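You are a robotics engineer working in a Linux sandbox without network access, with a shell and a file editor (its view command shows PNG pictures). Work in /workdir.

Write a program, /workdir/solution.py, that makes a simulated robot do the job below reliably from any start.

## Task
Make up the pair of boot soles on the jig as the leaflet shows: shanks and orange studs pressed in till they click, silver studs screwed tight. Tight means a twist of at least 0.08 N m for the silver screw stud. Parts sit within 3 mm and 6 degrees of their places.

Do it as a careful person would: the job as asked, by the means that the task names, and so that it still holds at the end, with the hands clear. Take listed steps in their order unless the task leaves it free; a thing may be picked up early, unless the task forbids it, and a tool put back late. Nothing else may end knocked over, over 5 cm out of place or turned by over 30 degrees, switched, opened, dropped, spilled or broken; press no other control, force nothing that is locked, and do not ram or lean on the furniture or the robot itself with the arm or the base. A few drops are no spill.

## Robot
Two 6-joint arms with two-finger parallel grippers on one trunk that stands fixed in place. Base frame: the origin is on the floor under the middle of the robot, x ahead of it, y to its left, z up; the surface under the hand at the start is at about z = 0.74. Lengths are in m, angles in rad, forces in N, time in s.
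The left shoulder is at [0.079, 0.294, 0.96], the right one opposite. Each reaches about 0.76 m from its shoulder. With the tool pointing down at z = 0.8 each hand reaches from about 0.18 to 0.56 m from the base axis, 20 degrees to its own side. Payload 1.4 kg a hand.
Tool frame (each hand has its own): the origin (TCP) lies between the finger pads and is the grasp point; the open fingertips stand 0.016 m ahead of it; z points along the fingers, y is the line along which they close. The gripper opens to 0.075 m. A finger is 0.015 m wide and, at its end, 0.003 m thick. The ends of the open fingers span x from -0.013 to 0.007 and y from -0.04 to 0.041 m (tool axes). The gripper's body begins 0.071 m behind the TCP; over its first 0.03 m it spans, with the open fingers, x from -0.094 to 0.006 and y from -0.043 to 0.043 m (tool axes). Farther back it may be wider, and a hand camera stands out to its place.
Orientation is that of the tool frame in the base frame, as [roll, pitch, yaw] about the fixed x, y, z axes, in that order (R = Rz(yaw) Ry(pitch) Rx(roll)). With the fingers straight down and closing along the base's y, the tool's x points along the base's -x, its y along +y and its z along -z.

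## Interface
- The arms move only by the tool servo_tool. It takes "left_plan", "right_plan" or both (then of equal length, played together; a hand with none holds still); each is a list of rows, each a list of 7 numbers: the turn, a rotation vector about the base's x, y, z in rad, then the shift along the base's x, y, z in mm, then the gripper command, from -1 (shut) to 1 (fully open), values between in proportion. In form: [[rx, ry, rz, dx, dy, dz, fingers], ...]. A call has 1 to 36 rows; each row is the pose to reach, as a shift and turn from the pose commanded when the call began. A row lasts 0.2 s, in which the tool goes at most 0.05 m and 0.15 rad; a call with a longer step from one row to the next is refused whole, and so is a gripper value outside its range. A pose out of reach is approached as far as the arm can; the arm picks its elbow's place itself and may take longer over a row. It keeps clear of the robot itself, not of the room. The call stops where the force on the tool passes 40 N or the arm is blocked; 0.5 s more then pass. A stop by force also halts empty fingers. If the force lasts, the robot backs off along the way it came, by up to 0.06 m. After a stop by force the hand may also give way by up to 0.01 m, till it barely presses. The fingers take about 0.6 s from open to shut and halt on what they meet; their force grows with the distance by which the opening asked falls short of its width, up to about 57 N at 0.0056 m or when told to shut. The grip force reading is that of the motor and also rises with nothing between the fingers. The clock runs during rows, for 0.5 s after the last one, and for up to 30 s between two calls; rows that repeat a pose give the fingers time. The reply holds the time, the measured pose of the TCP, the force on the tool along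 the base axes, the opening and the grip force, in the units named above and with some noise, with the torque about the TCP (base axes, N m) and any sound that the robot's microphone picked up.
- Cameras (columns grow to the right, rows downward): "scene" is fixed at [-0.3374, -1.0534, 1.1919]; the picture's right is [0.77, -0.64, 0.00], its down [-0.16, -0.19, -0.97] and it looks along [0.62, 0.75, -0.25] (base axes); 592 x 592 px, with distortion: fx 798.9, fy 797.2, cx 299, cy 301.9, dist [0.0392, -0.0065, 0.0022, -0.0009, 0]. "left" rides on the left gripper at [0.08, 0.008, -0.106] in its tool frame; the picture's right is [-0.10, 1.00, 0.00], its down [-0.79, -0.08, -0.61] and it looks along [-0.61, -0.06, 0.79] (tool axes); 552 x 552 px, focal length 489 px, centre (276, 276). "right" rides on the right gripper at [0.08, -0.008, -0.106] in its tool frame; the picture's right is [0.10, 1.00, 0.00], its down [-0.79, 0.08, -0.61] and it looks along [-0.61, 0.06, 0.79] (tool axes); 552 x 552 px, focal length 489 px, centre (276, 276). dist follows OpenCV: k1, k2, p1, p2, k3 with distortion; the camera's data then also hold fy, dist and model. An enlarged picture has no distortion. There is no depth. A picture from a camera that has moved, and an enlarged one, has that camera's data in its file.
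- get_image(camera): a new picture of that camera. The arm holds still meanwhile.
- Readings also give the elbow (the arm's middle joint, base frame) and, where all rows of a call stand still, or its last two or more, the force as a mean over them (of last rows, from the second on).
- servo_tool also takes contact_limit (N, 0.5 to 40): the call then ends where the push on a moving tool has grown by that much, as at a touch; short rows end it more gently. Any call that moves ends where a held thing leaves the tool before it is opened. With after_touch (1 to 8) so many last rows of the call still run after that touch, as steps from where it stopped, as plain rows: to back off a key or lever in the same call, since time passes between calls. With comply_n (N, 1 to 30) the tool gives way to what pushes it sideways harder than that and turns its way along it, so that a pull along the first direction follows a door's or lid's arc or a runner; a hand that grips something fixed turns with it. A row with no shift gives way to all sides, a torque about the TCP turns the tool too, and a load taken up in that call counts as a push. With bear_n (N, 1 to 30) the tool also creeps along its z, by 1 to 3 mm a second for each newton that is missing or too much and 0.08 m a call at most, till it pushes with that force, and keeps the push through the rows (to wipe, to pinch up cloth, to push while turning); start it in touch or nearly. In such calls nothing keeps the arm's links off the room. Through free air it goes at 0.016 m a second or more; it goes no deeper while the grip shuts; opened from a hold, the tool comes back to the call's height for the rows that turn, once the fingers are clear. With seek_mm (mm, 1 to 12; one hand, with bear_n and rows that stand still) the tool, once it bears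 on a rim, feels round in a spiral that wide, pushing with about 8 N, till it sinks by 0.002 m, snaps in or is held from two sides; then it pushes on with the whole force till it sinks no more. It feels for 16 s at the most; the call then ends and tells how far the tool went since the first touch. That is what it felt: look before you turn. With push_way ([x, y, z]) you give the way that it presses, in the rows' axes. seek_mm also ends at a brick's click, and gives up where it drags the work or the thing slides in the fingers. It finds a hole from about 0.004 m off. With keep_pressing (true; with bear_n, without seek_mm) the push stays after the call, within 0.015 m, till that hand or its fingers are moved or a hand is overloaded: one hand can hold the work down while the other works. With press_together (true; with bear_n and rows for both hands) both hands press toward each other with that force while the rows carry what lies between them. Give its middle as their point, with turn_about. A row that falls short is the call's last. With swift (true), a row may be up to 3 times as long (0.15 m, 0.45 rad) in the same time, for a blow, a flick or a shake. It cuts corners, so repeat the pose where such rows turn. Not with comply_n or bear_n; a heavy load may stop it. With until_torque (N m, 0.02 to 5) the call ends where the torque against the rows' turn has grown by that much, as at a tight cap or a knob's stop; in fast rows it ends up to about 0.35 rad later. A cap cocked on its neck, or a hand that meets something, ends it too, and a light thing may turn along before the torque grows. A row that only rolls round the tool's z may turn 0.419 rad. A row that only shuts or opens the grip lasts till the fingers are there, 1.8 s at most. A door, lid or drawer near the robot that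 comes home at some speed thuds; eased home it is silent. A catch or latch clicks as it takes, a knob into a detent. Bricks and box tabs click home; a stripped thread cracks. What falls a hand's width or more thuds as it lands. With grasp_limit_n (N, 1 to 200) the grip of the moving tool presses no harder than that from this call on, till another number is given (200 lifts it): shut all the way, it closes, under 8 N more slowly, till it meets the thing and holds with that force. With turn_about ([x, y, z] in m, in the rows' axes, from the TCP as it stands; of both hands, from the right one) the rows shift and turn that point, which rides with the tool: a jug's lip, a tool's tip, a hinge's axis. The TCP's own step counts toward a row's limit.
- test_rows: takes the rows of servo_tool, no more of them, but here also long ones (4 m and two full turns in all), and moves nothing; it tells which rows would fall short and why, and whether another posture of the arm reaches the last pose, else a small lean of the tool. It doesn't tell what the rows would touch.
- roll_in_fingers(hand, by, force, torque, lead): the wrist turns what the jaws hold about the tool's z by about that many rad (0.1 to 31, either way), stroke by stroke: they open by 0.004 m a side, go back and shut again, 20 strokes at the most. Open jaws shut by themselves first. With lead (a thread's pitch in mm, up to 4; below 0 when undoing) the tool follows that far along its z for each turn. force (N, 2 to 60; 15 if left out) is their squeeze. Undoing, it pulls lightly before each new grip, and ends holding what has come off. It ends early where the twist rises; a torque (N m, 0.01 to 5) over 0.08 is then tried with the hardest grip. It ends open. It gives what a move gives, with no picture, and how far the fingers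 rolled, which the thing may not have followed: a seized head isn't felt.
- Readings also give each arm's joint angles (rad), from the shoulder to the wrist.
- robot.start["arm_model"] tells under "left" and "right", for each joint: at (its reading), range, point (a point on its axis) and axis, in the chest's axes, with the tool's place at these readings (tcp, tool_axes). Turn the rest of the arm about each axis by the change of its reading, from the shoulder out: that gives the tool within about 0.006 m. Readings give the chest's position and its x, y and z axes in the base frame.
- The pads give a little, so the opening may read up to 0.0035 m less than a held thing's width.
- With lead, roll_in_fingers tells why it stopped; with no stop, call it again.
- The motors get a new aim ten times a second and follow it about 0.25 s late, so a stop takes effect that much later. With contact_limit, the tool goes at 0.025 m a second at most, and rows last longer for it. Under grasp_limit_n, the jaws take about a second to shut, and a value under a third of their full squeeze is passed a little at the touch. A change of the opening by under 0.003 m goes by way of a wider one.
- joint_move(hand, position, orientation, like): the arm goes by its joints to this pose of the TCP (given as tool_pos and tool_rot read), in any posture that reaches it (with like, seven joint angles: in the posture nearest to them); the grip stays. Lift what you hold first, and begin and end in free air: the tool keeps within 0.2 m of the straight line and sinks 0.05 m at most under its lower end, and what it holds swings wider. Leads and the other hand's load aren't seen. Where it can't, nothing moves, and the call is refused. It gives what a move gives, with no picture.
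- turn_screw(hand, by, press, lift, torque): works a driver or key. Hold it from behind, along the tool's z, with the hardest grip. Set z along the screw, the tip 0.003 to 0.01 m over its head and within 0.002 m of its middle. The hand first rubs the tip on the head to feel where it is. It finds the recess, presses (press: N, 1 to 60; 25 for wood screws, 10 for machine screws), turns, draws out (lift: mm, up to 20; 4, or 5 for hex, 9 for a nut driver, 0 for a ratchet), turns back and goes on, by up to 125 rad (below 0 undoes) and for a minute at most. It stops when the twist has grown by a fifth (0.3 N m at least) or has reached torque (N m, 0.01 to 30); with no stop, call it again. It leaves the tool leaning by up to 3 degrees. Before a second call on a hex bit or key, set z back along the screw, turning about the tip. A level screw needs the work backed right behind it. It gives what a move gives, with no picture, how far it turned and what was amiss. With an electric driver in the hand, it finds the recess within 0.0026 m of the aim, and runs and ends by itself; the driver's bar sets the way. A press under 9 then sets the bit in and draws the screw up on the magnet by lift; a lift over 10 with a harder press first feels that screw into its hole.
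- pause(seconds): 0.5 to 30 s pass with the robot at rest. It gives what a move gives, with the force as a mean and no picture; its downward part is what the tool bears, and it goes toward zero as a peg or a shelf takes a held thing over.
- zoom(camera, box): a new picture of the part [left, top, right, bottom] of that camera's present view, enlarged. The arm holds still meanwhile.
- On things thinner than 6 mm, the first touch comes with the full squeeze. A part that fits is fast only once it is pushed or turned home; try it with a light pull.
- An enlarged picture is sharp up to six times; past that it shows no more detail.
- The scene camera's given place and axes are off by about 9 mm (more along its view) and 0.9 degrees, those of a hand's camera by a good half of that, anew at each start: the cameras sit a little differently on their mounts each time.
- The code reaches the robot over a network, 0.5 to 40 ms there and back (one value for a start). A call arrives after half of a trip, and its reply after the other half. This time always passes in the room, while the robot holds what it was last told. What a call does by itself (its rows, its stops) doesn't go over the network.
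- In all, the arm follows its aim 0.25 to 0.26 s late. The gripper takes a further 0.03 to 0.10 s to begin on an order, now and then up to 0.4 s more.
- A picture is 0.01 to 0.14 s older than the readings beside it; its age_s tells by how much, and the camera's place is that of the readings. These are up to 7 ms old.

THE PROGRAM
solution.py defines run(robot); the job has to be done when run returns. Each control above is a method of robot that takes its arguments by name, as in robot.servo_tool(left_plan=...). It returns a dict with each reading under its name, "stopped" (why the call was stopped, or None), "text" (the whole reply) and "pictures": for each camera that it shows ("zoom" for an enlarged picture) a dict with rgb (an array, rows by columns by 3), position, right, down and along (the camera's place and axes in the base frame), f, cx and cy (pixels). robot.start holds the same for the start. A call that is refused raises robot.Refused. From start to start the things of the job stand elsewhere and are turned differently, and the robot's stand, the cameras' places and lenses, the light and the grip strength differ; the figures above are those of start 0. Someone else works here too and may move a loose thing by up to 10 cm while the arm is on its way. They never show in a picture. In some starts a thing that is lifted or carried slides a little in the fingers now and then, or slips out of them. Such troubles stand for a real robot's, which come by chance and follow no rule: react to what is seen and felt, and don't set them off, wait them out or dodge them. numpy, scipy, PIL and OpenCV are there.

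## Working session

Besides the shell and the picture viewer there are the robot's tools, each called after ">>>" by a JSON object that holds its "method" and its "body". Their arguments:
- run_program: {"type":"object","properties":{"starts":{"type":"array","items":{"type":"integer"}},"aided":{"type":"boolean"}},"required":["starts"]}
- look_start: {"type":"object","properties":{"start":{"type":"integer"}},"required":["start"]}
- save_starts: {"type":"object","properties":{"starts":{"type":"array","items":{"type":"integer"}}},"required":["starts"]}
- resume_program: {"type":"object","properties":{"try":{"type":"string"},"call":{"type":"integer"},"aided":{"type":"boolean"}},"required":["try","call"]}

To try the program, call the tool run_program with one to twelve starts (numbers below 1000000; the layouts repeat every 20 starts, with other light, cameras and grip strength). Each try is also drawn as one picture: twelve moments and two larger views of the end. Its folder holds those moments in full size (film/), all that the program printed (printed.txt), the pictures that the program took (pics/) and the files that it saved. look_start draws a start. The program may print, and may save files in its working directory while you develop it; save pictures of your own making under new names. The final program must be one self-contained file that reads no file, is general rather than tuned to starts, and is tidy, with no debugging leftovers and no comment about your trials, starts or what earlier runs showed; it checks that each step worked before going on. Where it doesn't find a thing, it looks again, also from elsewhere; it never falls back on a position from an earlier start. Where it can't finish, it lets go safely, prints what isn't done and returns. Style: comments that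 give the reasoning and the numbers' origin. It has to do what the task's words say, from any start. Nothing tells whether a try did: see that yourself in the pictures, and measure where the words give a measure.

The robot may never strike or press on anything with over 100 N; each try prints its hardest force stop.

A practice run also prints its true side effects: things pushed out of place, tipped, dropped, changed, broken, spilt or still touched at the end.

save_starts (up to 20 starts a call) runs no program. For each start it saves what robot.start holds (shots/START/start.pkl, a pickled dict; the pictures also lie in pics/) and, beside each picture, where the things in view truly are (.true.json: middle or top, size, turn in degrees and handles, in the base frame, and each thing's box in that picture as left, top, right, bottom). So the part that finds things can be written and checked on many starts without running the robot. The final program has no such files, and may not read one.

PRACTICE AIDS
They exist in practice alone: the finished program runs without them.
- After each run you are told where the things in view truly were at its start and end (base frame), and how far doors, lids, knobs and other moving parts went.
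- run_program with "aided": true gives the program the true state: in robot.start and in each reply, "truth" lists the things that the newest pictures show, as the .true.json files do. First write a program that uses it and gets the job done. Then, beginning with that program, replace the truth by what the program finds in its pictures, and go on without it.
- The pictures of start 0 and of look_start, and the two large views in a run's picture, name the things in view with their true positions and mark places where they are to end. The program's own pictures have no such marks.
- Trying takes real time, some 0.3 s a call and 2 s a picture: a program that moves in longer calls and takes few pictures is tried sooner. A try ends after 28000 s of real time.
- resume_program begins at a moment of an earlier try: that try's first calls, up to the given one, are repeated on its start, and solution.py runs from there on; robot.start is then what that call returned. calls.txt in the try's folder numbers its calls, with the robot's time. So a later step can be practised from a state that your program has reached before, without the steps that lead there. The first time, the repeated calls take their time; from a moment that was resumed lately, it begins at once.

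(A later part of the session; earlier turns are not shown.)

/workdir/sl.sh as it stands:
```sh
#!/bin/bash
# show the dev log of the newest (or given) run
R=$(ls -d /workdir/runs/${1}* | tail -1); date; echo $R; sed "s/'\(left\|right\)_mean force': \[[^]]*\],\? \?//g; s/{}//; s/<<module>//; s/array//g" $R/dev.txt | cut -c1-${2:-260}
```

View /tmp/v.png

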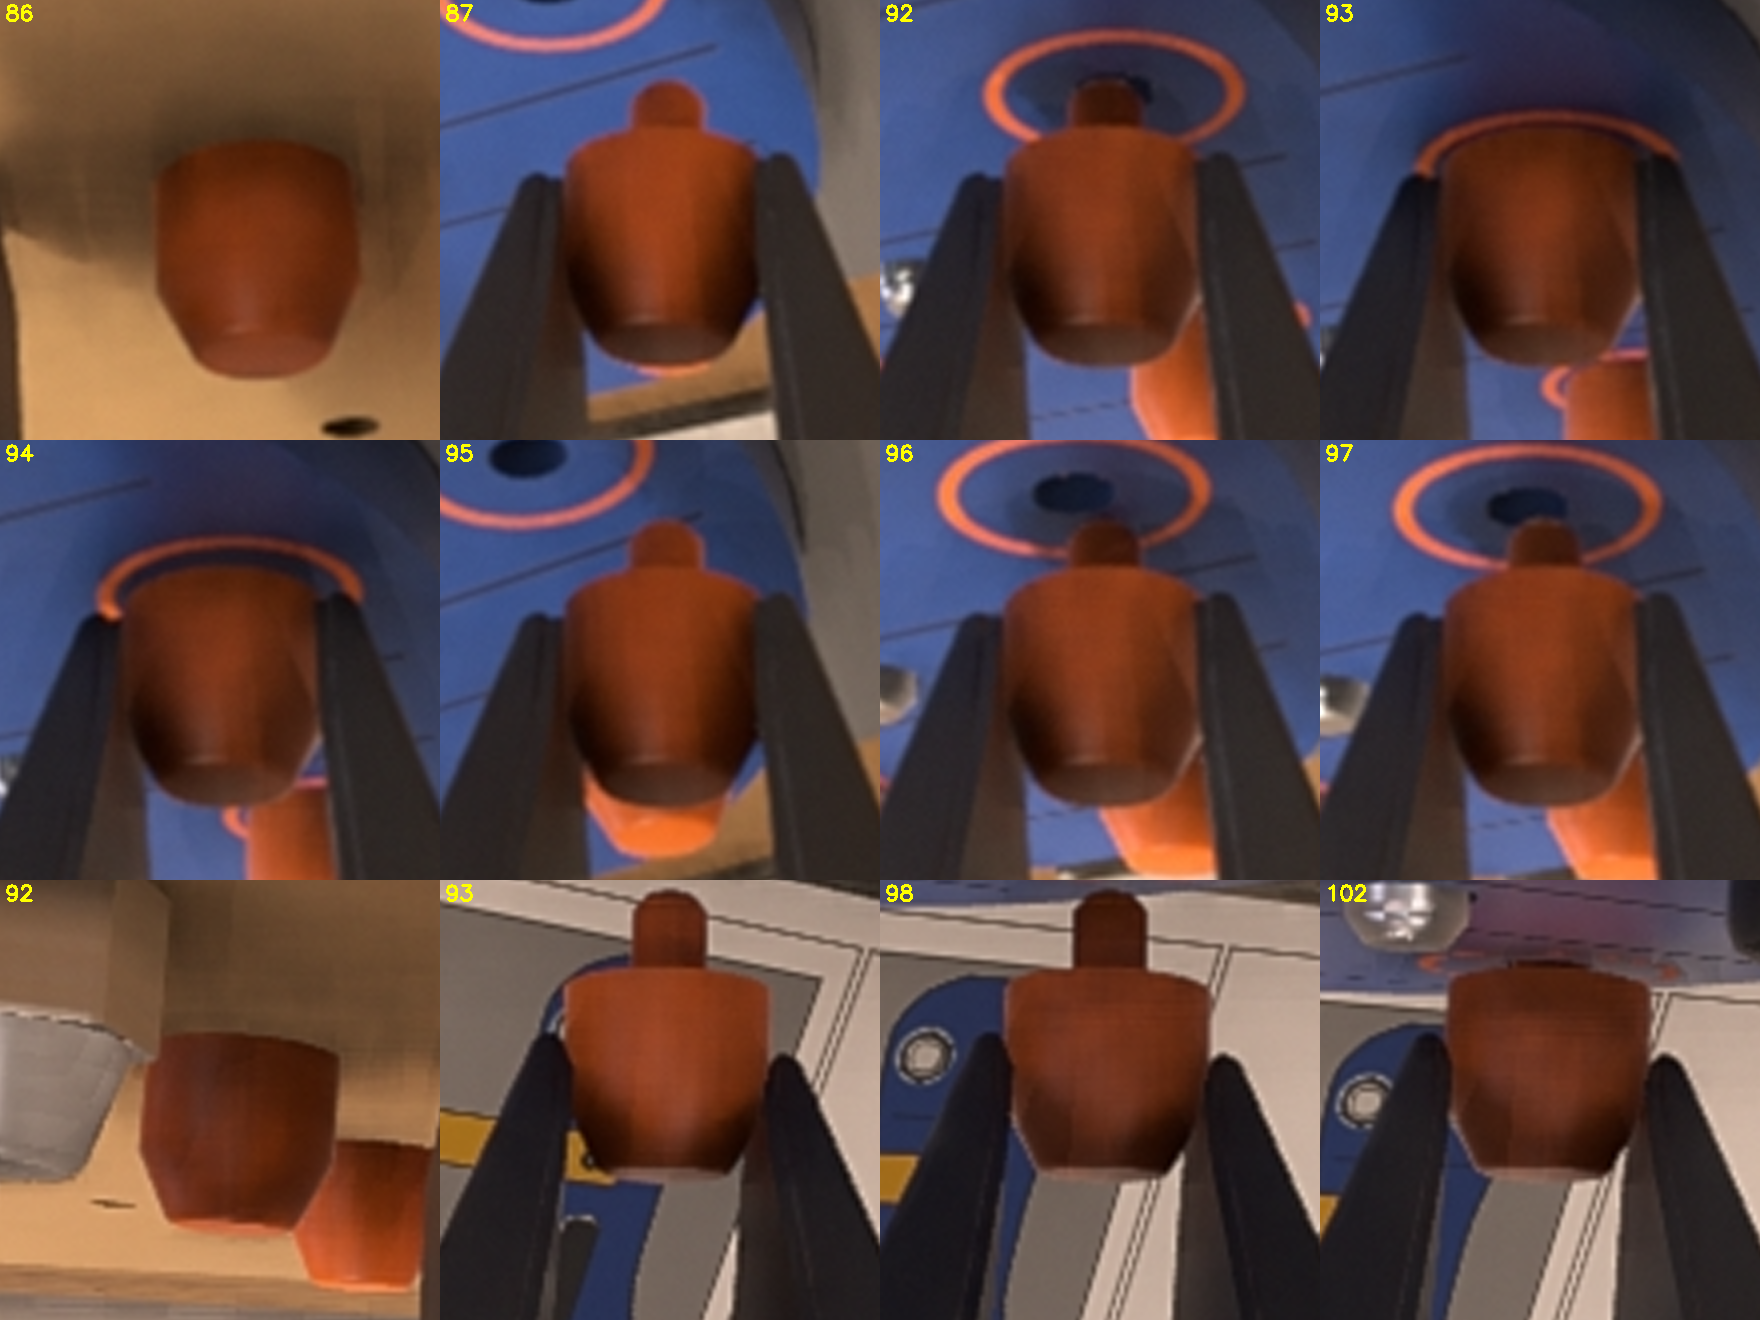

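```bash
cd /workdir && ./sl.sh 028_start29 260 | awk '/===== 2/{p=1} /===== 3/{p=0} p' | grep -v "fit see_jig\|land<\|LAND" | cut -c1-260 | head -40; echo; ./sl.sh 028_start33 260 | awk '/===== 2/{p=1} /===== 3/{p=0} p' | grep -v "fit see_jig\|land<" | cut -c1-220 | sed -n '10,36p'; echo;  ./sl.sh 028_start31 260 | awk '/===== 5/{p=1} /===== 6/{p=0} p' | grep -v "fit see_jig\|land<" | cut -c1-220 | head -40
```

```text
===== 2 left left sole 05:47:57
#54 t=106.3  right go<park<use  (24, ([-260.0, -316.0, 170.5])) -> [284.2 -359.6 942.8] F [-0.3, -0.4, -0.4] M [-0.03, 0.03, 0.02] w 0.0635 0.1   4.6s
#55 t=109.9  left go<take<once  (15, ([245.2, 5.1, -147.0])) -> [540.7 361.5 793.7] F [-0.9, -0.2, 0.7] M [0.01, 0.0, -0.01] w 0.0751 0.1   3.5s
#56 pic 23 left ['take', 'once'] 1.2s
   fit see share 0.99 n 410 x [-0.5 1.1 -0.1 0.0 -0.0 0.6 -0.0 0.4 0.3 -0.5] doubt [0.2 0.0 0.2 0.1 0.0 0.0] T [522.7 357.9 761.4] [0.0 -0.0 -3.6]
#58 pic 24 left ['take', 'once'] 1.4s
   fit see share 0.98 n 411 x [0.1 -0.2 -0.0 -0.0 -0.1 -0.0 -0.0 0.3 0.4 -0.6] doubt [0.2 0.0 0.1 0.1 0.0 0.0] T [522.8 357.6 761.3] [-0.0 -0.1 -3.7]
#60 t=116.3  left jaws<take<once  (3, ([0.0, 0.0, 0.0])) -> [551.4 354.9 770.8] F [-1.3, 0.2, 1.3] M [-0.09, 0.03, -0.01] w 0.0504 52.5   2.8s
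#61 t=119.2  left go<enter<once  (20, ([-9.4, -277.4, 36.5])) -> [560.7 197.9 825.9] F [3.0, -0.6, 0.2] M [-0.15, 0.05, 0.0] w 0.0 40.8 stopped in row 12 (left hand): the held thing left the tool; the commanded pose is now the measured one  4.2s
   TEXT ['stopped in row 12 (left hand): the held thing left the tool; the commanded pose is now the measured one']
PRINT Trying again: the left arm was stopped: stopped in row 12 (left hand): the held thing left the tool; the commanded pose is now the measured one.
#62 t=122.8  left go<search<locate  (13, ([-89.5, 157.2, 73.4])) -> [470.2 358.2 903.6] F [-2.1, -0.3, 1.4] M [0.02, 0.03, 0.0] w 0.0746 0.1   3.4s
#63 pic 25 left ['search', 'locate'] 1.2s
   fit sight share 0.99 n 558 x [-1.2 1.1 0.8 0.1 0.1 -1.3 -0.0 0.6 0.6 -0.1] doubt [0.2 0.0 0.3 0.2 0.1 0.0] T [511.0 356.0 762.4] [0.1 0.1 -3.3]
#64 t=126.5  left go<take<once  (12, ([59.2, 4.2, -106.0])) -> [528.1 361.9 796.0] F [-1.7, -1.0, 0.5] M [0.0, 0.03, -0.02] w 0.0746 0.2   3.0s
#65 pic 26 left ['take', 'once'] 1.5s
   fit see share 1.00 n 409 x [0.5 0.2 0.0 -0.0 -0.0 -0.2 -0.0 0.3 0.3 -0.6] doubt [0.2 0.0 0.2 0.1 0.0 0.0] T [511.4 356.3 761.5] [-0.0 -0.0 -3.5]
#67 pic 27 left ['take', 'once'] 1.1s
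   fit see share 0.98 n 409 x [0.1 -0.0 -0.3 -0.0 -0.1 0.1 -0.0 0.3 0.6 -0.6] doubt [0.2 0.0 0.1 0.1 0.0 0.0] T [511.5 356.2 761.2] [-0.1 -0.1 -3.4]
#71 t=138.0  left jaws<take<once  (3, ([0.0, 0.0, 0.0])) -> [538.8 354.2 770.2] F [-0.4, 0.8, 2.7] M [-0.07, 0.11, -0.01] w 0.0503 52.6   2.5s
#72 t=142.7  left go<enter<once  (20, ([1.2, -276.4, 37.6])) -> [531.7 80.8 800.7] F [-1.2, 2.0, -1.1] M [-0.01, 0.1, -0.02] w 0.0503 53.0   7.6s
#73 pic 28 left ['see_work', 'enter'] 1.4s
   fit measure share 0.97 n 315 x [0.4 0.6 -0.4 -0.0 -0.0 -0.5 -0.0 0.2 0.0 -0.7] doubt [0.2 0.0 0.1 0.1 0.0 0.0] T [506.8 81.9 791.6] [1.0 1.7 -0.4]
#75 pic 29 left ['see_work', 'enter'] 1.1s
   fit measure share 0.96 n 312 x [0.1 -0.0 -0.0 -0.0 0.0 0.0 -0.0 0.3 0.0 -0.7] doubt [0.2 0.0 0.1 0.1 0.0 0.0] T [517.9 72.7 785.4] [0.0 -0.2 0.6]
#77 pic 30 left ['see_work', 'enter'] 1.1s
   fit measure share 0.96 n 312 x [0.0 -0.0 -0.0 -0.0 0.0 -0.0 -0.0 0.3 0.0 -0.7] doubt [0.2 0.0 0.1 0.1 0.0 0.0] T [517.7 72.2 786.3] [-0.1 -0.4 0.5]
#79 pic 31 left ['see_work', 'enter'] 1.5s
   fit measure share 0.96 n 313 x [-0.0 0.0 0.0 0.0 0.0 0.0 -0.0 0.3 0.0 -0.7] doubt [0.2 0.0 0.1 0.1 0.0 0.0] T [516.2 72.6 785.0] [0.1 -0.1 0.5]
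#80 t=153.5  left press<enter<once  (11, ([-4.9, 2.6, -8.8])) -> [539.4 72.4 788.7] F [4.1, -1.4, -1.6] M [0.04, 0.09, -0.03] w 0.0503 52.9   4.0s
   PRESS (2,) {'stir': 1.5} moved [-1.3 -0.1 -6.2] [0.3 0.1 0.4]
#81 pic 32 left ['see_work', 'enter'] 1.1s
   fit measure share 0.98 n 317 x [0.1 0.0 -0.0 0.0 0.0 0.0 -0.0 0.3 0.0 -0.7] doubt [0.2 0.0 0.1 0.1 0.0 0.0] T [515.1 72.9 778.8] [0.4 0.0 0.9]
   MISS left sole [[-1.1, -0.6, 18.8], [-1.4, 0.1, 18.2]] lean [0.4 0.3 0.3] held [31.1 -1.2 -3.6] tilt 28.1
#82 t=155.7  left creep<enter<once  (7, ([1.0, -0.1, -12.1])) -> [540.0 73.4 776.4] F [-0.8, 0.6, -1.0] M [0.07, 0.09, 0.03] w 0.0503 53.0   2.8s
   CREEP enter way [1.0 0.3 -12.1] [-0.4 -0.3 -0.4] off [-0.9 1.0 -0.2] [0.2 0.3 0.3]
#83 t=158.4  left press<enter<once  (11, ([-0.0, 0.0, -0.0])) -> [539.9 73.3 774.0] F [-0.2, 0.4, -1.1] M [0.01, 0.05, -0.04] w 0.0503 52.8   4.1s
   PRESS (0,) {'stir': 1} moved [-0.1 -0.1 -2.4] [-0.1 -0.1 -0.2]
#84 pic 33 left ['see_work', 'enter'] 1.1s
   fit measure share 0.95 n 310 x [-0.0 0.0 0.0 0.0 0.0 0.0 -0.0 0.2 0.0 -0.5] doubt [0.2 0.0 0.1 0.1 0.0 0.0] T [515.6 74.0 764.1] [0.1 -0.0 0.6]

#58 t=115.4  left jaws<take<once  (3, ([0.0, 0.0, 0.0])) -> [540.8 361.8 777.6] F [-2.4, -0.4, -0.4] M [0.01, -0.07, 0.01] w 0.0504 54.1   1.6s
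#59 t=120.1  left go<enter<once  (20, ([-2.6, -292.9, 36.7])) -> [532.0 72.7 806.6] F [-0.5, 1.0, -0.8] M [0.02, 0.07, -0.05] w 0.0504 53.9   5.0s
#60 pic 24 left ['see_work', 'enter'] 1.3s
   fit measure share 0.96 n 340 x [0.2 0.6 -0.4 -0.2 -0.2 0.0 -0.0 0.3 0.0 -0.5] doubt [0.1 0.0 0.1 0.1 0.0 0.0] T [490.5 77.2 790.7] [0.3 1.6 0.1]
   LAND lead [9.1 -0.4 6.3] [-0.6 -2.1 0.4] off [-0.4 -0.3 -1.5] [0.0 0.0 0.0]
#62 pic 25 left ['see_work', 'enter'] 1.0s
   fit measure share 0.94 n 331 x [-0.0 -0.0 0.0 0.0 0.0 0.0 -0.0 0.3 0.0 -0.5] doubt [0.1 0.0 0.1 0.1 0.0 0.0] T [499.6 68.0 784.4] [-0.0 -0.3 0.4]
#63 t=125.6  left press<enter<once  (11, ([-5.4, 2.9, -9.4])) -> [544.4 60.3 801.9] F [-0.1, 0.9, -0.2] M [-0.03, 0.09, 0.02] w 0.0504 53.7   3.2s
   PRESS (2,) {'stir': 1.5} moved [4.9 -1.2 -0.1] [-0.6 -0.9 0.2]
#64 pic 26 left ['see_work', 'enter'] 1.0s
   fit measure share 0.94 n 334 x [-0.0 0.0 -0.0 0.0 0.2 0.0 -0.0 0.3 0.0 -0.4] doubt [0.1 0.0 0.1 0.1 0.0 0.0] T [503.6 64.5 784.0] [-0.6 -1.0 0.6]
   MISS left sole [[5.9, -2.7, 24.6], [5.7, -2.5, 26.4]] lean [-0.5 -0.9 0.1] held [30.8 -1.5 -3.8] tilt 29.2
   LAND lead [8.8 -0.1 6.2] [-0.6 -1.9 0.4] off [0.6 -0.5 0.2] [-0.0 -0.3 -0.1]
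#66 pic 27 left ['see_work', 'enter'] 1.5s
   fit measure share 0.94 n 334 x [-0.0 -0.0 0.0 0.0 0.0 -0.0 -0.0 0.3 0.0 -0.4] doubt [0.1 0.0 0.1 0.1 0.0 0.0] T [501.0 67.4 785.9] [-0.1 -0.6 0.3]
   LAND lead [8.4 0.3 6.2] [-0.6 -1.8 0.4] off [0.7 -0.7 0.0] [0.0 -0.1 0.0]
#68 pic 28 left ['see_work', 'enter'] 1.0s
   fit measure share 0.94 n 333 x [0.0 -0.0 -0.0 -0.0 0.0 -0.0 -0.0 0.3 0.0 -0.4] doubt [0.1 0.0 0.1 0.1 0.0 0.0] T [501.0 67.4 785.7] [-0.1 -0.4 0.5]
   LAND lead [8.2 0.2 5.9] [-0.6 -1.8 0.3] off [0.3 0.1 0.4] [0.0 -0.1 0.2]
#70 pic 29 left ['see_work', 'enter'] 1.0s
   fit measure share 0.94 n 332 x [0.0 0.0 -0.0 -0.0 0.0 0.0 -0.0 0.3 0.0 -0.4] doubt [0.1 0.0 0.1 0.1 0.0 0.0] T [501.1 68.1 786.2] [-0.1 -0.4 0.6]
#71 t=136.8  left press<enter<once  (11, ([-5.5, 2.9, -9.4])) -> [539.9 64.7 795.1] F [1.3, 0.9, -2.0] M [0.0, 0.05, -0.02] w 0.0504 54.0   3.9s
   PRESS (2,) {'stir': 1.5} moved [-2.4 -0.0 -8.4] [0.4 0.7 0.2]
#72 pic 30 left ['see_work', 'enter'] 1.4s
   fit measure share 0.94 n 332 x [0.0 -0.0 -0.0 -0.0 0.0 -0.0 -0.0 0.3 0.0 -0.4] doubt [0.1 0.0 0.1 0.1 0.0 0.0] T [498.8 69.1 778.1] [0.3 0.2 0.7]
   MISS left sole [[-0.6, -0.5, 18.3], [-0.8, -0.1, 17.2]] lean [0.4 0.5 0.2] held [30.8 -1.5 -3.8] tilt 28.0
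#73 t=138.7  left creep<enter<once  (6, ([0.7, -0.0, -11.0])) -> [540.2 65.4 785.3] F [-0.2, 0.3, -0.4] M [0.02, 0.09, 0.02] w 0.0504 54.2   2.9s

===== 5 left shank 05:50:49
#135 t=252.0  right go<park<use  (23, ([-268.9, -318.0, 154.7])) -> [287.6 -360.3 942.0] F [-0.2, -0.7, 0.1] M [-0.01, 0.04, 0.02] w 0.0255 0.1   5.4s
#136 t=255.3  left go<search<locate  (13, ([149.6, -160.1, -39.3])) -> [472.4 209.6 904.8] F [0.6, -0.2, 0.5] M [0.05, 0.0, -0.03] w 0.075 0.0   2.9s
#137 pic 50 left ['search', 'locate'] 1.1s
   fit find share 1.00 n 71 x [-0.6 -0.5 -0.0 -0.0 -0.0 -2.4 -0.4 0.0 0.0] doubt [0.2 0.5 0.5 0.1 0.1 0.6] T [596.4 215.0 752.5] [0.0 -0.0 93.6]
   fit find share 1.00 n 36 x [1.3 -0.1 0.0 0.0 0.0 -0.0 -0.2 0.0] doubt [0.3 0.2 0.5 0.1 0.1 4.9] T [499.6 234.0 752.5] [0.0 0.0 -0.0]
   fit find share 1.00 n 35 x [1.5 -0.5 0.0 0.0 0.0 -0.1 -0.1 0.0] doubt [0.3 0.2 0.5 0.1 0.1 4.8] T [502.8 184.0 752.5] [0.0 0.0 -0.1]
   fit find share 1.00 n 33 x [1.5 0.0 0.0 0.0 0.0 -0.2 -0.2 0.0] doubt [0.4 0.2 0.5 0.1 0.1 4.9] T [544.5 236.8 752.5] [0.0 0.0 -0.2]
   fit find share 1.00 n 33 x [1.7 -0.4 0.0 -0.0 0.0 -0.1 -0.2 0.0] doubt [0.4 0.2 0.5 0.1 0.1 4.9] T [547.7 186.9 752.5] [-0.0 0.0 -0.1]
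   fit find share 0.86 n 105 x [-0.5 0.4 0.0 -0.0 -0.0 2.6 -0.0 0.3 0.0 0.0] doubt [0.2 0.1 0.5 0.1 0.1 1.6] T [454.5 231.3 752.5] [-0.0 -0.0 2.6]
   fit find share 0.72 n 87 x [-0.3 0.5 -0.0 -0.0 -0.0 2.2 -0.2 -0.0 0.1 -0.0] doubt [0.2 0.1 0.5 0.1 0.1 1.7] T [457.4 181.5 752.5] [-0.0 -0.0 2.2]
   fit find share 0.42 n 32 x [-2.3 3.5 -0.1 0.0 -0.0 3.4 0.0 -0.0 0.0 0.0] doubt [0.4 0.8 0.5 0.1 0.1 4.1] T [616.2 -6.6 752.4] [0.0 -0.0 39.4]
#138 t=261.4  left go<take<once  (23, ([140.7, 19.5, -99.0])) -> [610.3 229.0 804.5] F [-3.1, 0.3, -0.2] M [0.03, 0.0, 0.02] w 0.0258 0.2   5.3s
#139 pic 51 left ['take', 'once'] 1.5s
   fit see share 1.00 n 97 x [1.5 5.0 -0.6 -0.0 0.2 -0.2 0.2 0.0 0.0] doubt [0.9 0.1 0.8 0.3 0.3 0.2] T [601.5 213.8 751.9] [0.1 0.2 -86.7]
   LAND lead [1.9 -2.6 -0.9] [-0.2 -0.1 -0.2] off [1.9 1.3 -1.6] [-0.0 0.1 -0.0]
#141 t=264.9  left press<take<once  (3, ([-5.6, 1.4, -9.9])) -> [628.7 218.0 782.0] F [-9.5, 1.3, 0.6] M [-0.02, -0.04, -0.01] w 0.0258 0.1   2.1s
   PRESS (2,)  moved [3.3 0.1 1.6] [0.0 -0.5 -0.3]
#142 pic 52 left ['take', 'once'] 0.9s
   fit see share 0.98 n 114 x [0.7 9.1 -0.1 0.0 0.3 0.1 0.5 0.0 0.0] doubt [0.3 0.1 0.2 0.3 0.2 0.2] T [610.7 213.7 754.9] [0.4 0.5 -86.6]
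PRINT Trying again: the shank is no longer where it was seen.
#143 t=266.6  left go<search<locate  (5, ([7.5, 1.7, 34.0])) -> [627.2 219.8 804.2] F [-6.4, 0.6, 0.3] M [-0.01, -0.06, -0.02] w 0.0258 0.1   2.6s
#144 t=272.0  left go<search<locate  (24, ([-155.9, -11.1, 97.5])) -> [472.8 207.3 904.7] F [-0.3, 0.6, 0.3] M [-0.02, 0.03, 0.02] w 0.0751 0.2   4.6s
#145 pic 53 left ['search', 'locate'] 1.1s
   fit find share 1.00 n 71 x [-0.4 -0.6 -0.1 -0.0 0.0 3.4 -0.4 0.0 0.0] doubt [0.2 0.5 0.5 0.1 0.1 0.6] T [595.7 215.1 752.4] [-0.0 0.0 93.4]
   fit find share 1.00 n 36 x [1.2 -0.1 0.0 -0.0 0.0 -0.2 -0.2 0.0] doubt [0.3 0.2 0.5 0.1 0.1 4.9] T [499.5 234.2 752.5] [-0.0 0.0 -0.2]
   fit find share 1.00 n 35 x [1.5 -0.5 0.0 -0.0 0.0 0.1 -0.1 0.0] doubt [0.3 0.2 0.5 0.1 0.1 4.9] T [502.6 184.3 752.5] [-0.0 0.0 0.1]
   fit find share 1.00 n 33 x [1.6 0.1 0.0 0.0 0.0 -0.2 -0.2 0.0] doubt [0.4 0.2 0.5 0.1 0.1 4.9] T [544.3 237.0 752.5] [0.0 0.0 -0.2]
   fit find share 1.00 n 33 x [1.6 -0.4 0.0 -0.0 0.0 -0.1 -0.2 0.0] doubt [0.4 0.2 0.5 0.1 0.1 4.9] T [547.4 187.0 752.5] [-0.0 0.0 -0.1]
   fit find share 0.87 n 106 x [-0.5 0.6 0.1 -0.0 -0.0 -2.7 -0.0 0.3 0.0 0.1] doubt [0.2 0.1 0.5 0.1 0.1 1.5] T [454.4 231.5 752.6] [-0.0 -0.0 3.3]
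   fit find share 0.73 n 88 x [-0.3 0.5 -0.0 -0.0 -0.0 2.4 -0.2 0.0 0.1 -0.1] doubt [0.2 0.1 0.5 0.1 0.1 1.7] T [457.2 181.7 752.5] [-0.0 -0.0 2.4]
   fit find share 0.39 n 32 x [-0.5 1.8 -0.0 -0.0 -0.0 2.2 0.0 0.0 -0.0 0.1] doubt [0.4 0.7 0.5 0.1 0.1 4.2] T [614.1 -6.4 752.5] [-0.0 -0.0 32.2]
#146 t=278.1  left go<take<once  (23, ([140.1, 19.5, -99.0])) -> [612.2 228.1 804.2] F [-1.7, 0.4, -0.4] M [-0.02, 0.02, -0.01] w 0.0253 0.0   5.4s
#147 pic 54 left ['take', 'once'] 1.4s
   fit see share 1.00 n 100 x [1.7 5.3 -0.7 -0.1 0.3 -0.2 0.4 0.0 0.0] doubt [0.9 0.1 0.8 0.3 0.3 0.2] T [601.1 213.7 751.8] [0.1 0.3 -86.8]
   LAND lead [-1.0 -1.7 -2.3] [-0.1 0.5 -0.1] off [2.3 0.6 1.4] [-0.1 -0.5 0.2]
#149 t=281.7  left press<take<once  (3, ([-5.8, 1.4, -9.9])) -> [623.4 217.6 779.2] F [6.1, 0.3, 4.2] M [-0.02, 0.06, -0.03] w 0.0255 0.4   2.2s
   PRESS (2,)  moved [-2.0 -0.2 -3.9] [0.1 0.7 0.0]
#150 pic 55 left ['take', 'once'] 1.0s
   fit see share 0.99 n 116 x [-0.1 4.1 -0.1 0.0 0.4 0.2 0.4 0.0 0.0] doubt [0.3 0.1 0.2 0.3 0.2 0.1] T [605.2 214.0 752.4] [0.4 0.6 -86.6]
```

```bash
cd /workdir && wc -l src/*.py dev/*.py && cat src/a_geom.py src/b_parts.py
```

```text
   117 src/a_geom.py
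    74 src/b_parts.py
   416 src/c_vision.py
    47 src/d_joints.py
   234 src/e_arm.py
   467 src/f_work.py
    34 src/g_run.py
    26 dev/base0.py
     1 dev/cfg.py
    10 dev/ck.py
    23 dev/e1.py
    39 dev/e10.py
    49 dev/e11.py
    24 dev/e12.py
    15 dev/e13.py
    16 dev/e14.py
    24 dev/e2.py
    36 dev/e3.py
    15 dev/e4.py
    20 dev/e5.py
    11 dev/e6.py
    38 dev/e7.py
    22 dev/e8.py
    35 dev/e9.py
     5 dev/ed.py
    19 dev/fits.py
    29 dev/full.py
    97 dev/harness.py
    34 dev/kin.py
    30 dev/lib.py
    20 dev/stat.py
    41 dev/t1.py
    16 dev/t10.py
    15 dev/t11.py
    30 dev/t12.py
    28 dev/t13.py
    30 dev/t14.py
    11 dev/t15.py
    14 dev/t16.py
    27 dev/t17.py
     7 dev/t18.py
    28 dev/t19.py
    12 dev/t2.py
     8 dev/t20.py
    16 dev/t21.py
    10 dev/t22.py
    27 dev/t23.py
    18 dev/t24.py
    14 dev/t25.py
    11 dev/t26.py
    20 dev/t27.py
    12 dev/t28.py
    22 dev/t29.py
    43 dev/t3.py
    38 dev/t30.py
    15 dev/t31.py
    14 dev/t32.py
    34 dev/t33.py
    16 dev/t34.py
    35 dev/t4.py
    34 dev/t5.py
    69 dev/t6.py
    29 dev/t7.py
    63 dev/t8.py
    63 dev/t8b.py
    14 dev/t9.py
    54 dev/vis0.py
  2965 total
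import cv2
import numpy as np
from scipy.optimize import least_squares
from scipy.spatial.transform import Rotation

MM = 1e-3
DEG = np.pi / 180
UP = np.array([0.0, 0.0, 1.0])
inv = np.linalg.inv
norm = np.linalg.norm


class Trouble(Exception):
    """A step that did not work; the message says what was seen or felt."""


# ---------------------------------------------------------------- geometry

def rot(v):
    """Rotation matrix of a rotation vector."""
    a = norm(v)
    if a < 1e-12:
        return np.eye(3)
    x, y, z = np.asarray(v) / a
    k = np.array([[0, -z, y], [z, 0, -x], [-y, x, 0]])
    return np.eye(3) + np.sin(a) * k + (1 - np.cos(a)) * k @ k


def rotvec(R):
    return Rotation.from_matrix(R).as_rotvec()


def squared(R):
    """The rotation nearest to a matrix of rounded numbers."""
    u, _, vt = np.linalg.svd(R)
    return u @ vt


def pose(p=(0, 0, 0), R=None):
    T = np.eye(4)
    T[:3, 3] = p
    if R is not None:
        T[:3, :3] = R
    return T


def flat(x, y, z, yaw=0.0):
    """Pose of a thing that lies level."""
    return pose([x, y, z], rot(UP * yaw))


def at(T, P):
    return np.asarray(P) @ T[:3, :3].T + T[:3, 3]


def raised(T, dz):
    return pose(UP * dz) @ T


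def about(point, turn):
    """The motion that turns by a rotation vector about a point."""
    R = rot(turn)
    return pose(point - R @ point, R)


def gap(A, B):
    """The shift and the turn, in base axes, that lead from pose A to pose B."""
    return np.r_[B[:3, 3] - A[:3, 3], rotvec(B[:3, :3] @ A[:3, :3].T)]


def nudged(T, step):
    return pose(T[:3, 3] + step[:3], rot(step[3:]) @ T[:3, :3])


def yaw_of(T):
    return np.arctan2(T[1, 0], T[0, 0])


def heading_of(tool):
    """Where the fingers point, seen from above: square to the line along which they close."""
    return np.arctan2(-tool[0, 1], tool[1, 1])


def lean_of(T):
    return np.arccos(np.clip(T[2, 2], -1, 1))


def wrap(a, period=2 * np.pi):
    return (a + period / 2) % period - period / 2


def circle(r, z=0.0, n=32, centre=(0, 0)):
    """Points round a level circle, anticlockwise from above."""
    a = np.arange(n) * 2 * np.pi / n
    return np.c_[centre[0] + r * np.cos(a), centre[1] + r * np.sin(a), np.full(n, z)]


def along(corners, step, closed=True):
    """Evenly spread points on a polyline, with the line's direction at each."""
    ends = np.roll(corners, -1, 0) if closed else corners[1:]
    d = ends - corners[:len(ends)]
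    length = norm(d, axis=1)
    run = np.r_[0, np.cumsum(length)]
    s = np.arange(step / 2, run[-1], step)
    i = np.searchsorted(run, s) - 1
    return corners[i] + d[i] * ((s - run[i]) / length[i])[:, None], d[i] / length[i, None]


def hand_pose(point, heading, tilt, roll=0.0, held=(0, 0, 0)):
    """Tool pose that brings the tool point `held` to `point`.

    The fingers point down and lean by `tilt` toward `heading`, and close level, across the
    heading. `roll` leans them to the left of the heading."""
    R = rot(UP * heading) @ rot([roll, 0, 0]) @ rot([0, -tilt, 0]) @ np.diag([-1.0, 1, -1])
    return pose(point - R @ np.asarray(held, float), R)


# ---------------------------------------------------------------- the parts
# Sizes were measured in enlarged pictures. A sole's frame has its origin on the top face, at
# the hole for the heel pin, and x toward the toe. The right sole is given; the left mirrors it.

TABLE_Z = 0.7395
BOARD_Z = TABLE_Z + 13 * MM
JIG_Z = TABLE_Z + 12 * MM
SOLE_THICK = 9 * MM
SOLE_X = [-71, -65, -59, -52.5, -46, -27, -18, -1, 9, 27, 36, 46, 56, 66, 76, 85, 95, 104, 114,
          130, 139, 151, 161, 169, 176, 183]
SOLE_INNER = [11.7, 23.1, 28.2, 31.5, 32, 32, 31, 27.4, 25.5, 22.2, 21.2, 21.5, 24.6, 29, 33.3,
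              38.4, 43, 44, 43.8, 43.1, 42, 38.8, 35.2, 30.8, 25.3, 15.4]
SOLE_OUTER = [-11.7, -23.1, -28.2, -31.5, -32, -32, -31, -28.4, -28, -28.4, -28.8, -29.7, -32.4,
              -35.7, -38.5, -41.4, -43.5, -43.9, -43.1, -40.3, -37.7, -32, -25.9, -19.4, -11.6, 1.6]
PIN_HOLES = [(0, 0), (125, 2)]
SHANK_HOLES = [(30, -3), (70, -3)]
ORANGE_HOLES = [(148, 24), (148, -17), (102, 29), (102, -29)]
SILVER_HOLES = [(-43, 19), (-43, -19)]
RING_RADIUS = 9 * MM
HEEL_PIN, TOE_PIN = 24 * MM, 12 * MM        # heights over the jig
PIN_Y = 54 * MM                             # the heel pins stand this far to each side of the jig's middle
PLATE = np.array([[-75, -114.6, 0], [186, -114.6, 0], [186, 114.6, 0], [-75, 114.6, 0]]) * MM      # the jig's top
SIDES = {"left": 1, "right": -1}
MIDDLE = np.array([50, 0, 0]) * MM          # of a sole, and of the jig, in their own frames
BENCH = ((0.25, 0.8), (-0.65, 0.65))        # the part of the bench that the arms can reach


def on_sole(side, xy):
    """Points of the right sole, in mm, in the frame of this side's sole."""
    xy = np.array(xy, float)
    return np.concatenate([xy * [MM, -SIDES[side] * MM], np.zeros(xy.shape[:-1] + (1,))], -1)


def sole_outline(side):
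    """Anticlockwise from above."""
    xy = np.r_[np.c_[SOLE_X, SOLE_OUTER], np.c_[SOLE_X, SOLE_INNER][::-1]]
    return on_sole(side, xy if side == "right" else xy[::-1])


def sole_seat(side):
    """A seated sole in the jig's frame, whose origin is on its top, between the heel pins."""
    return pose([0, SIDES[side] * PIN_Y, SOLE_THICK])


def lathe(profile):
    return np.vstack([circle(r * MM, z * MM) for r, z in profile])


def slab(length, width, height):
    """Corners of a block with rounded ends and a bevelled top: long along x, its underside at z = 0."""
    def ring(radius, z):
        arc = circle(radius, n=24) @ rot(UP * np.pi / 24).T
        return arc + np.sign(arc) * [length / 2 - 4.5, width / 2 - 4.5, 0] + UP * z
    return np.vstack([ring(4.5, 0), ring(4.5, height - 0.6), ring(3.9, height)]) * MM


# Convex bodies, each with its origin in the middle of the face that it rests on.
ORANGE_BODY = lathe([(7.4, 0), (7.4, 7.7), (5.05, 12.9), (4.6, 13.4)])
HEXAGON, HEXAGON_HEIGHT = circle(8.66 * MM, n=6), 9 * MM
SILVER_CONE = lathe([(7, 9), (5.1, 15.4), (4.5, 16)])
SILVER_BODY = np.vstack([HEXAGON, HEXAGON + UP * HEXAGON_HEIGHT, SILVER_CONE])
SHANK_BODY = slab(56, 13.4, 8.6)
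BAR_BODY = slab(132, 18, 10)
PEG_LENGTH, ORANGE_PEG_LENGTH = 7 * MM, 6.5 * MM
THREAD_LENGTH, THREAD_PITCH = 5.8 * MM, 1 * MM      # a silver stud's first 1.2 mm go in without turning

# A finger's outline as its camera sees it, in tool axes with y counted from the pad: the outer
# edge from root to tip, the tip, and the pad's slanted back edge.
FINGER = np.array([[8.0, 19.2, -40], [7.7, 7.5, -10.9], [7.5, 2.6, 17.2], [6.6, 0, 16],
                   [-6.9, 0.2, 16], [-53, 2.3, -40]]) * MM
CORNER = np.array([8.2, 0, 16.5]) * MM      # the fingertips' lowest point when the tool leans forward
FULL_OPENING = 0.075
```

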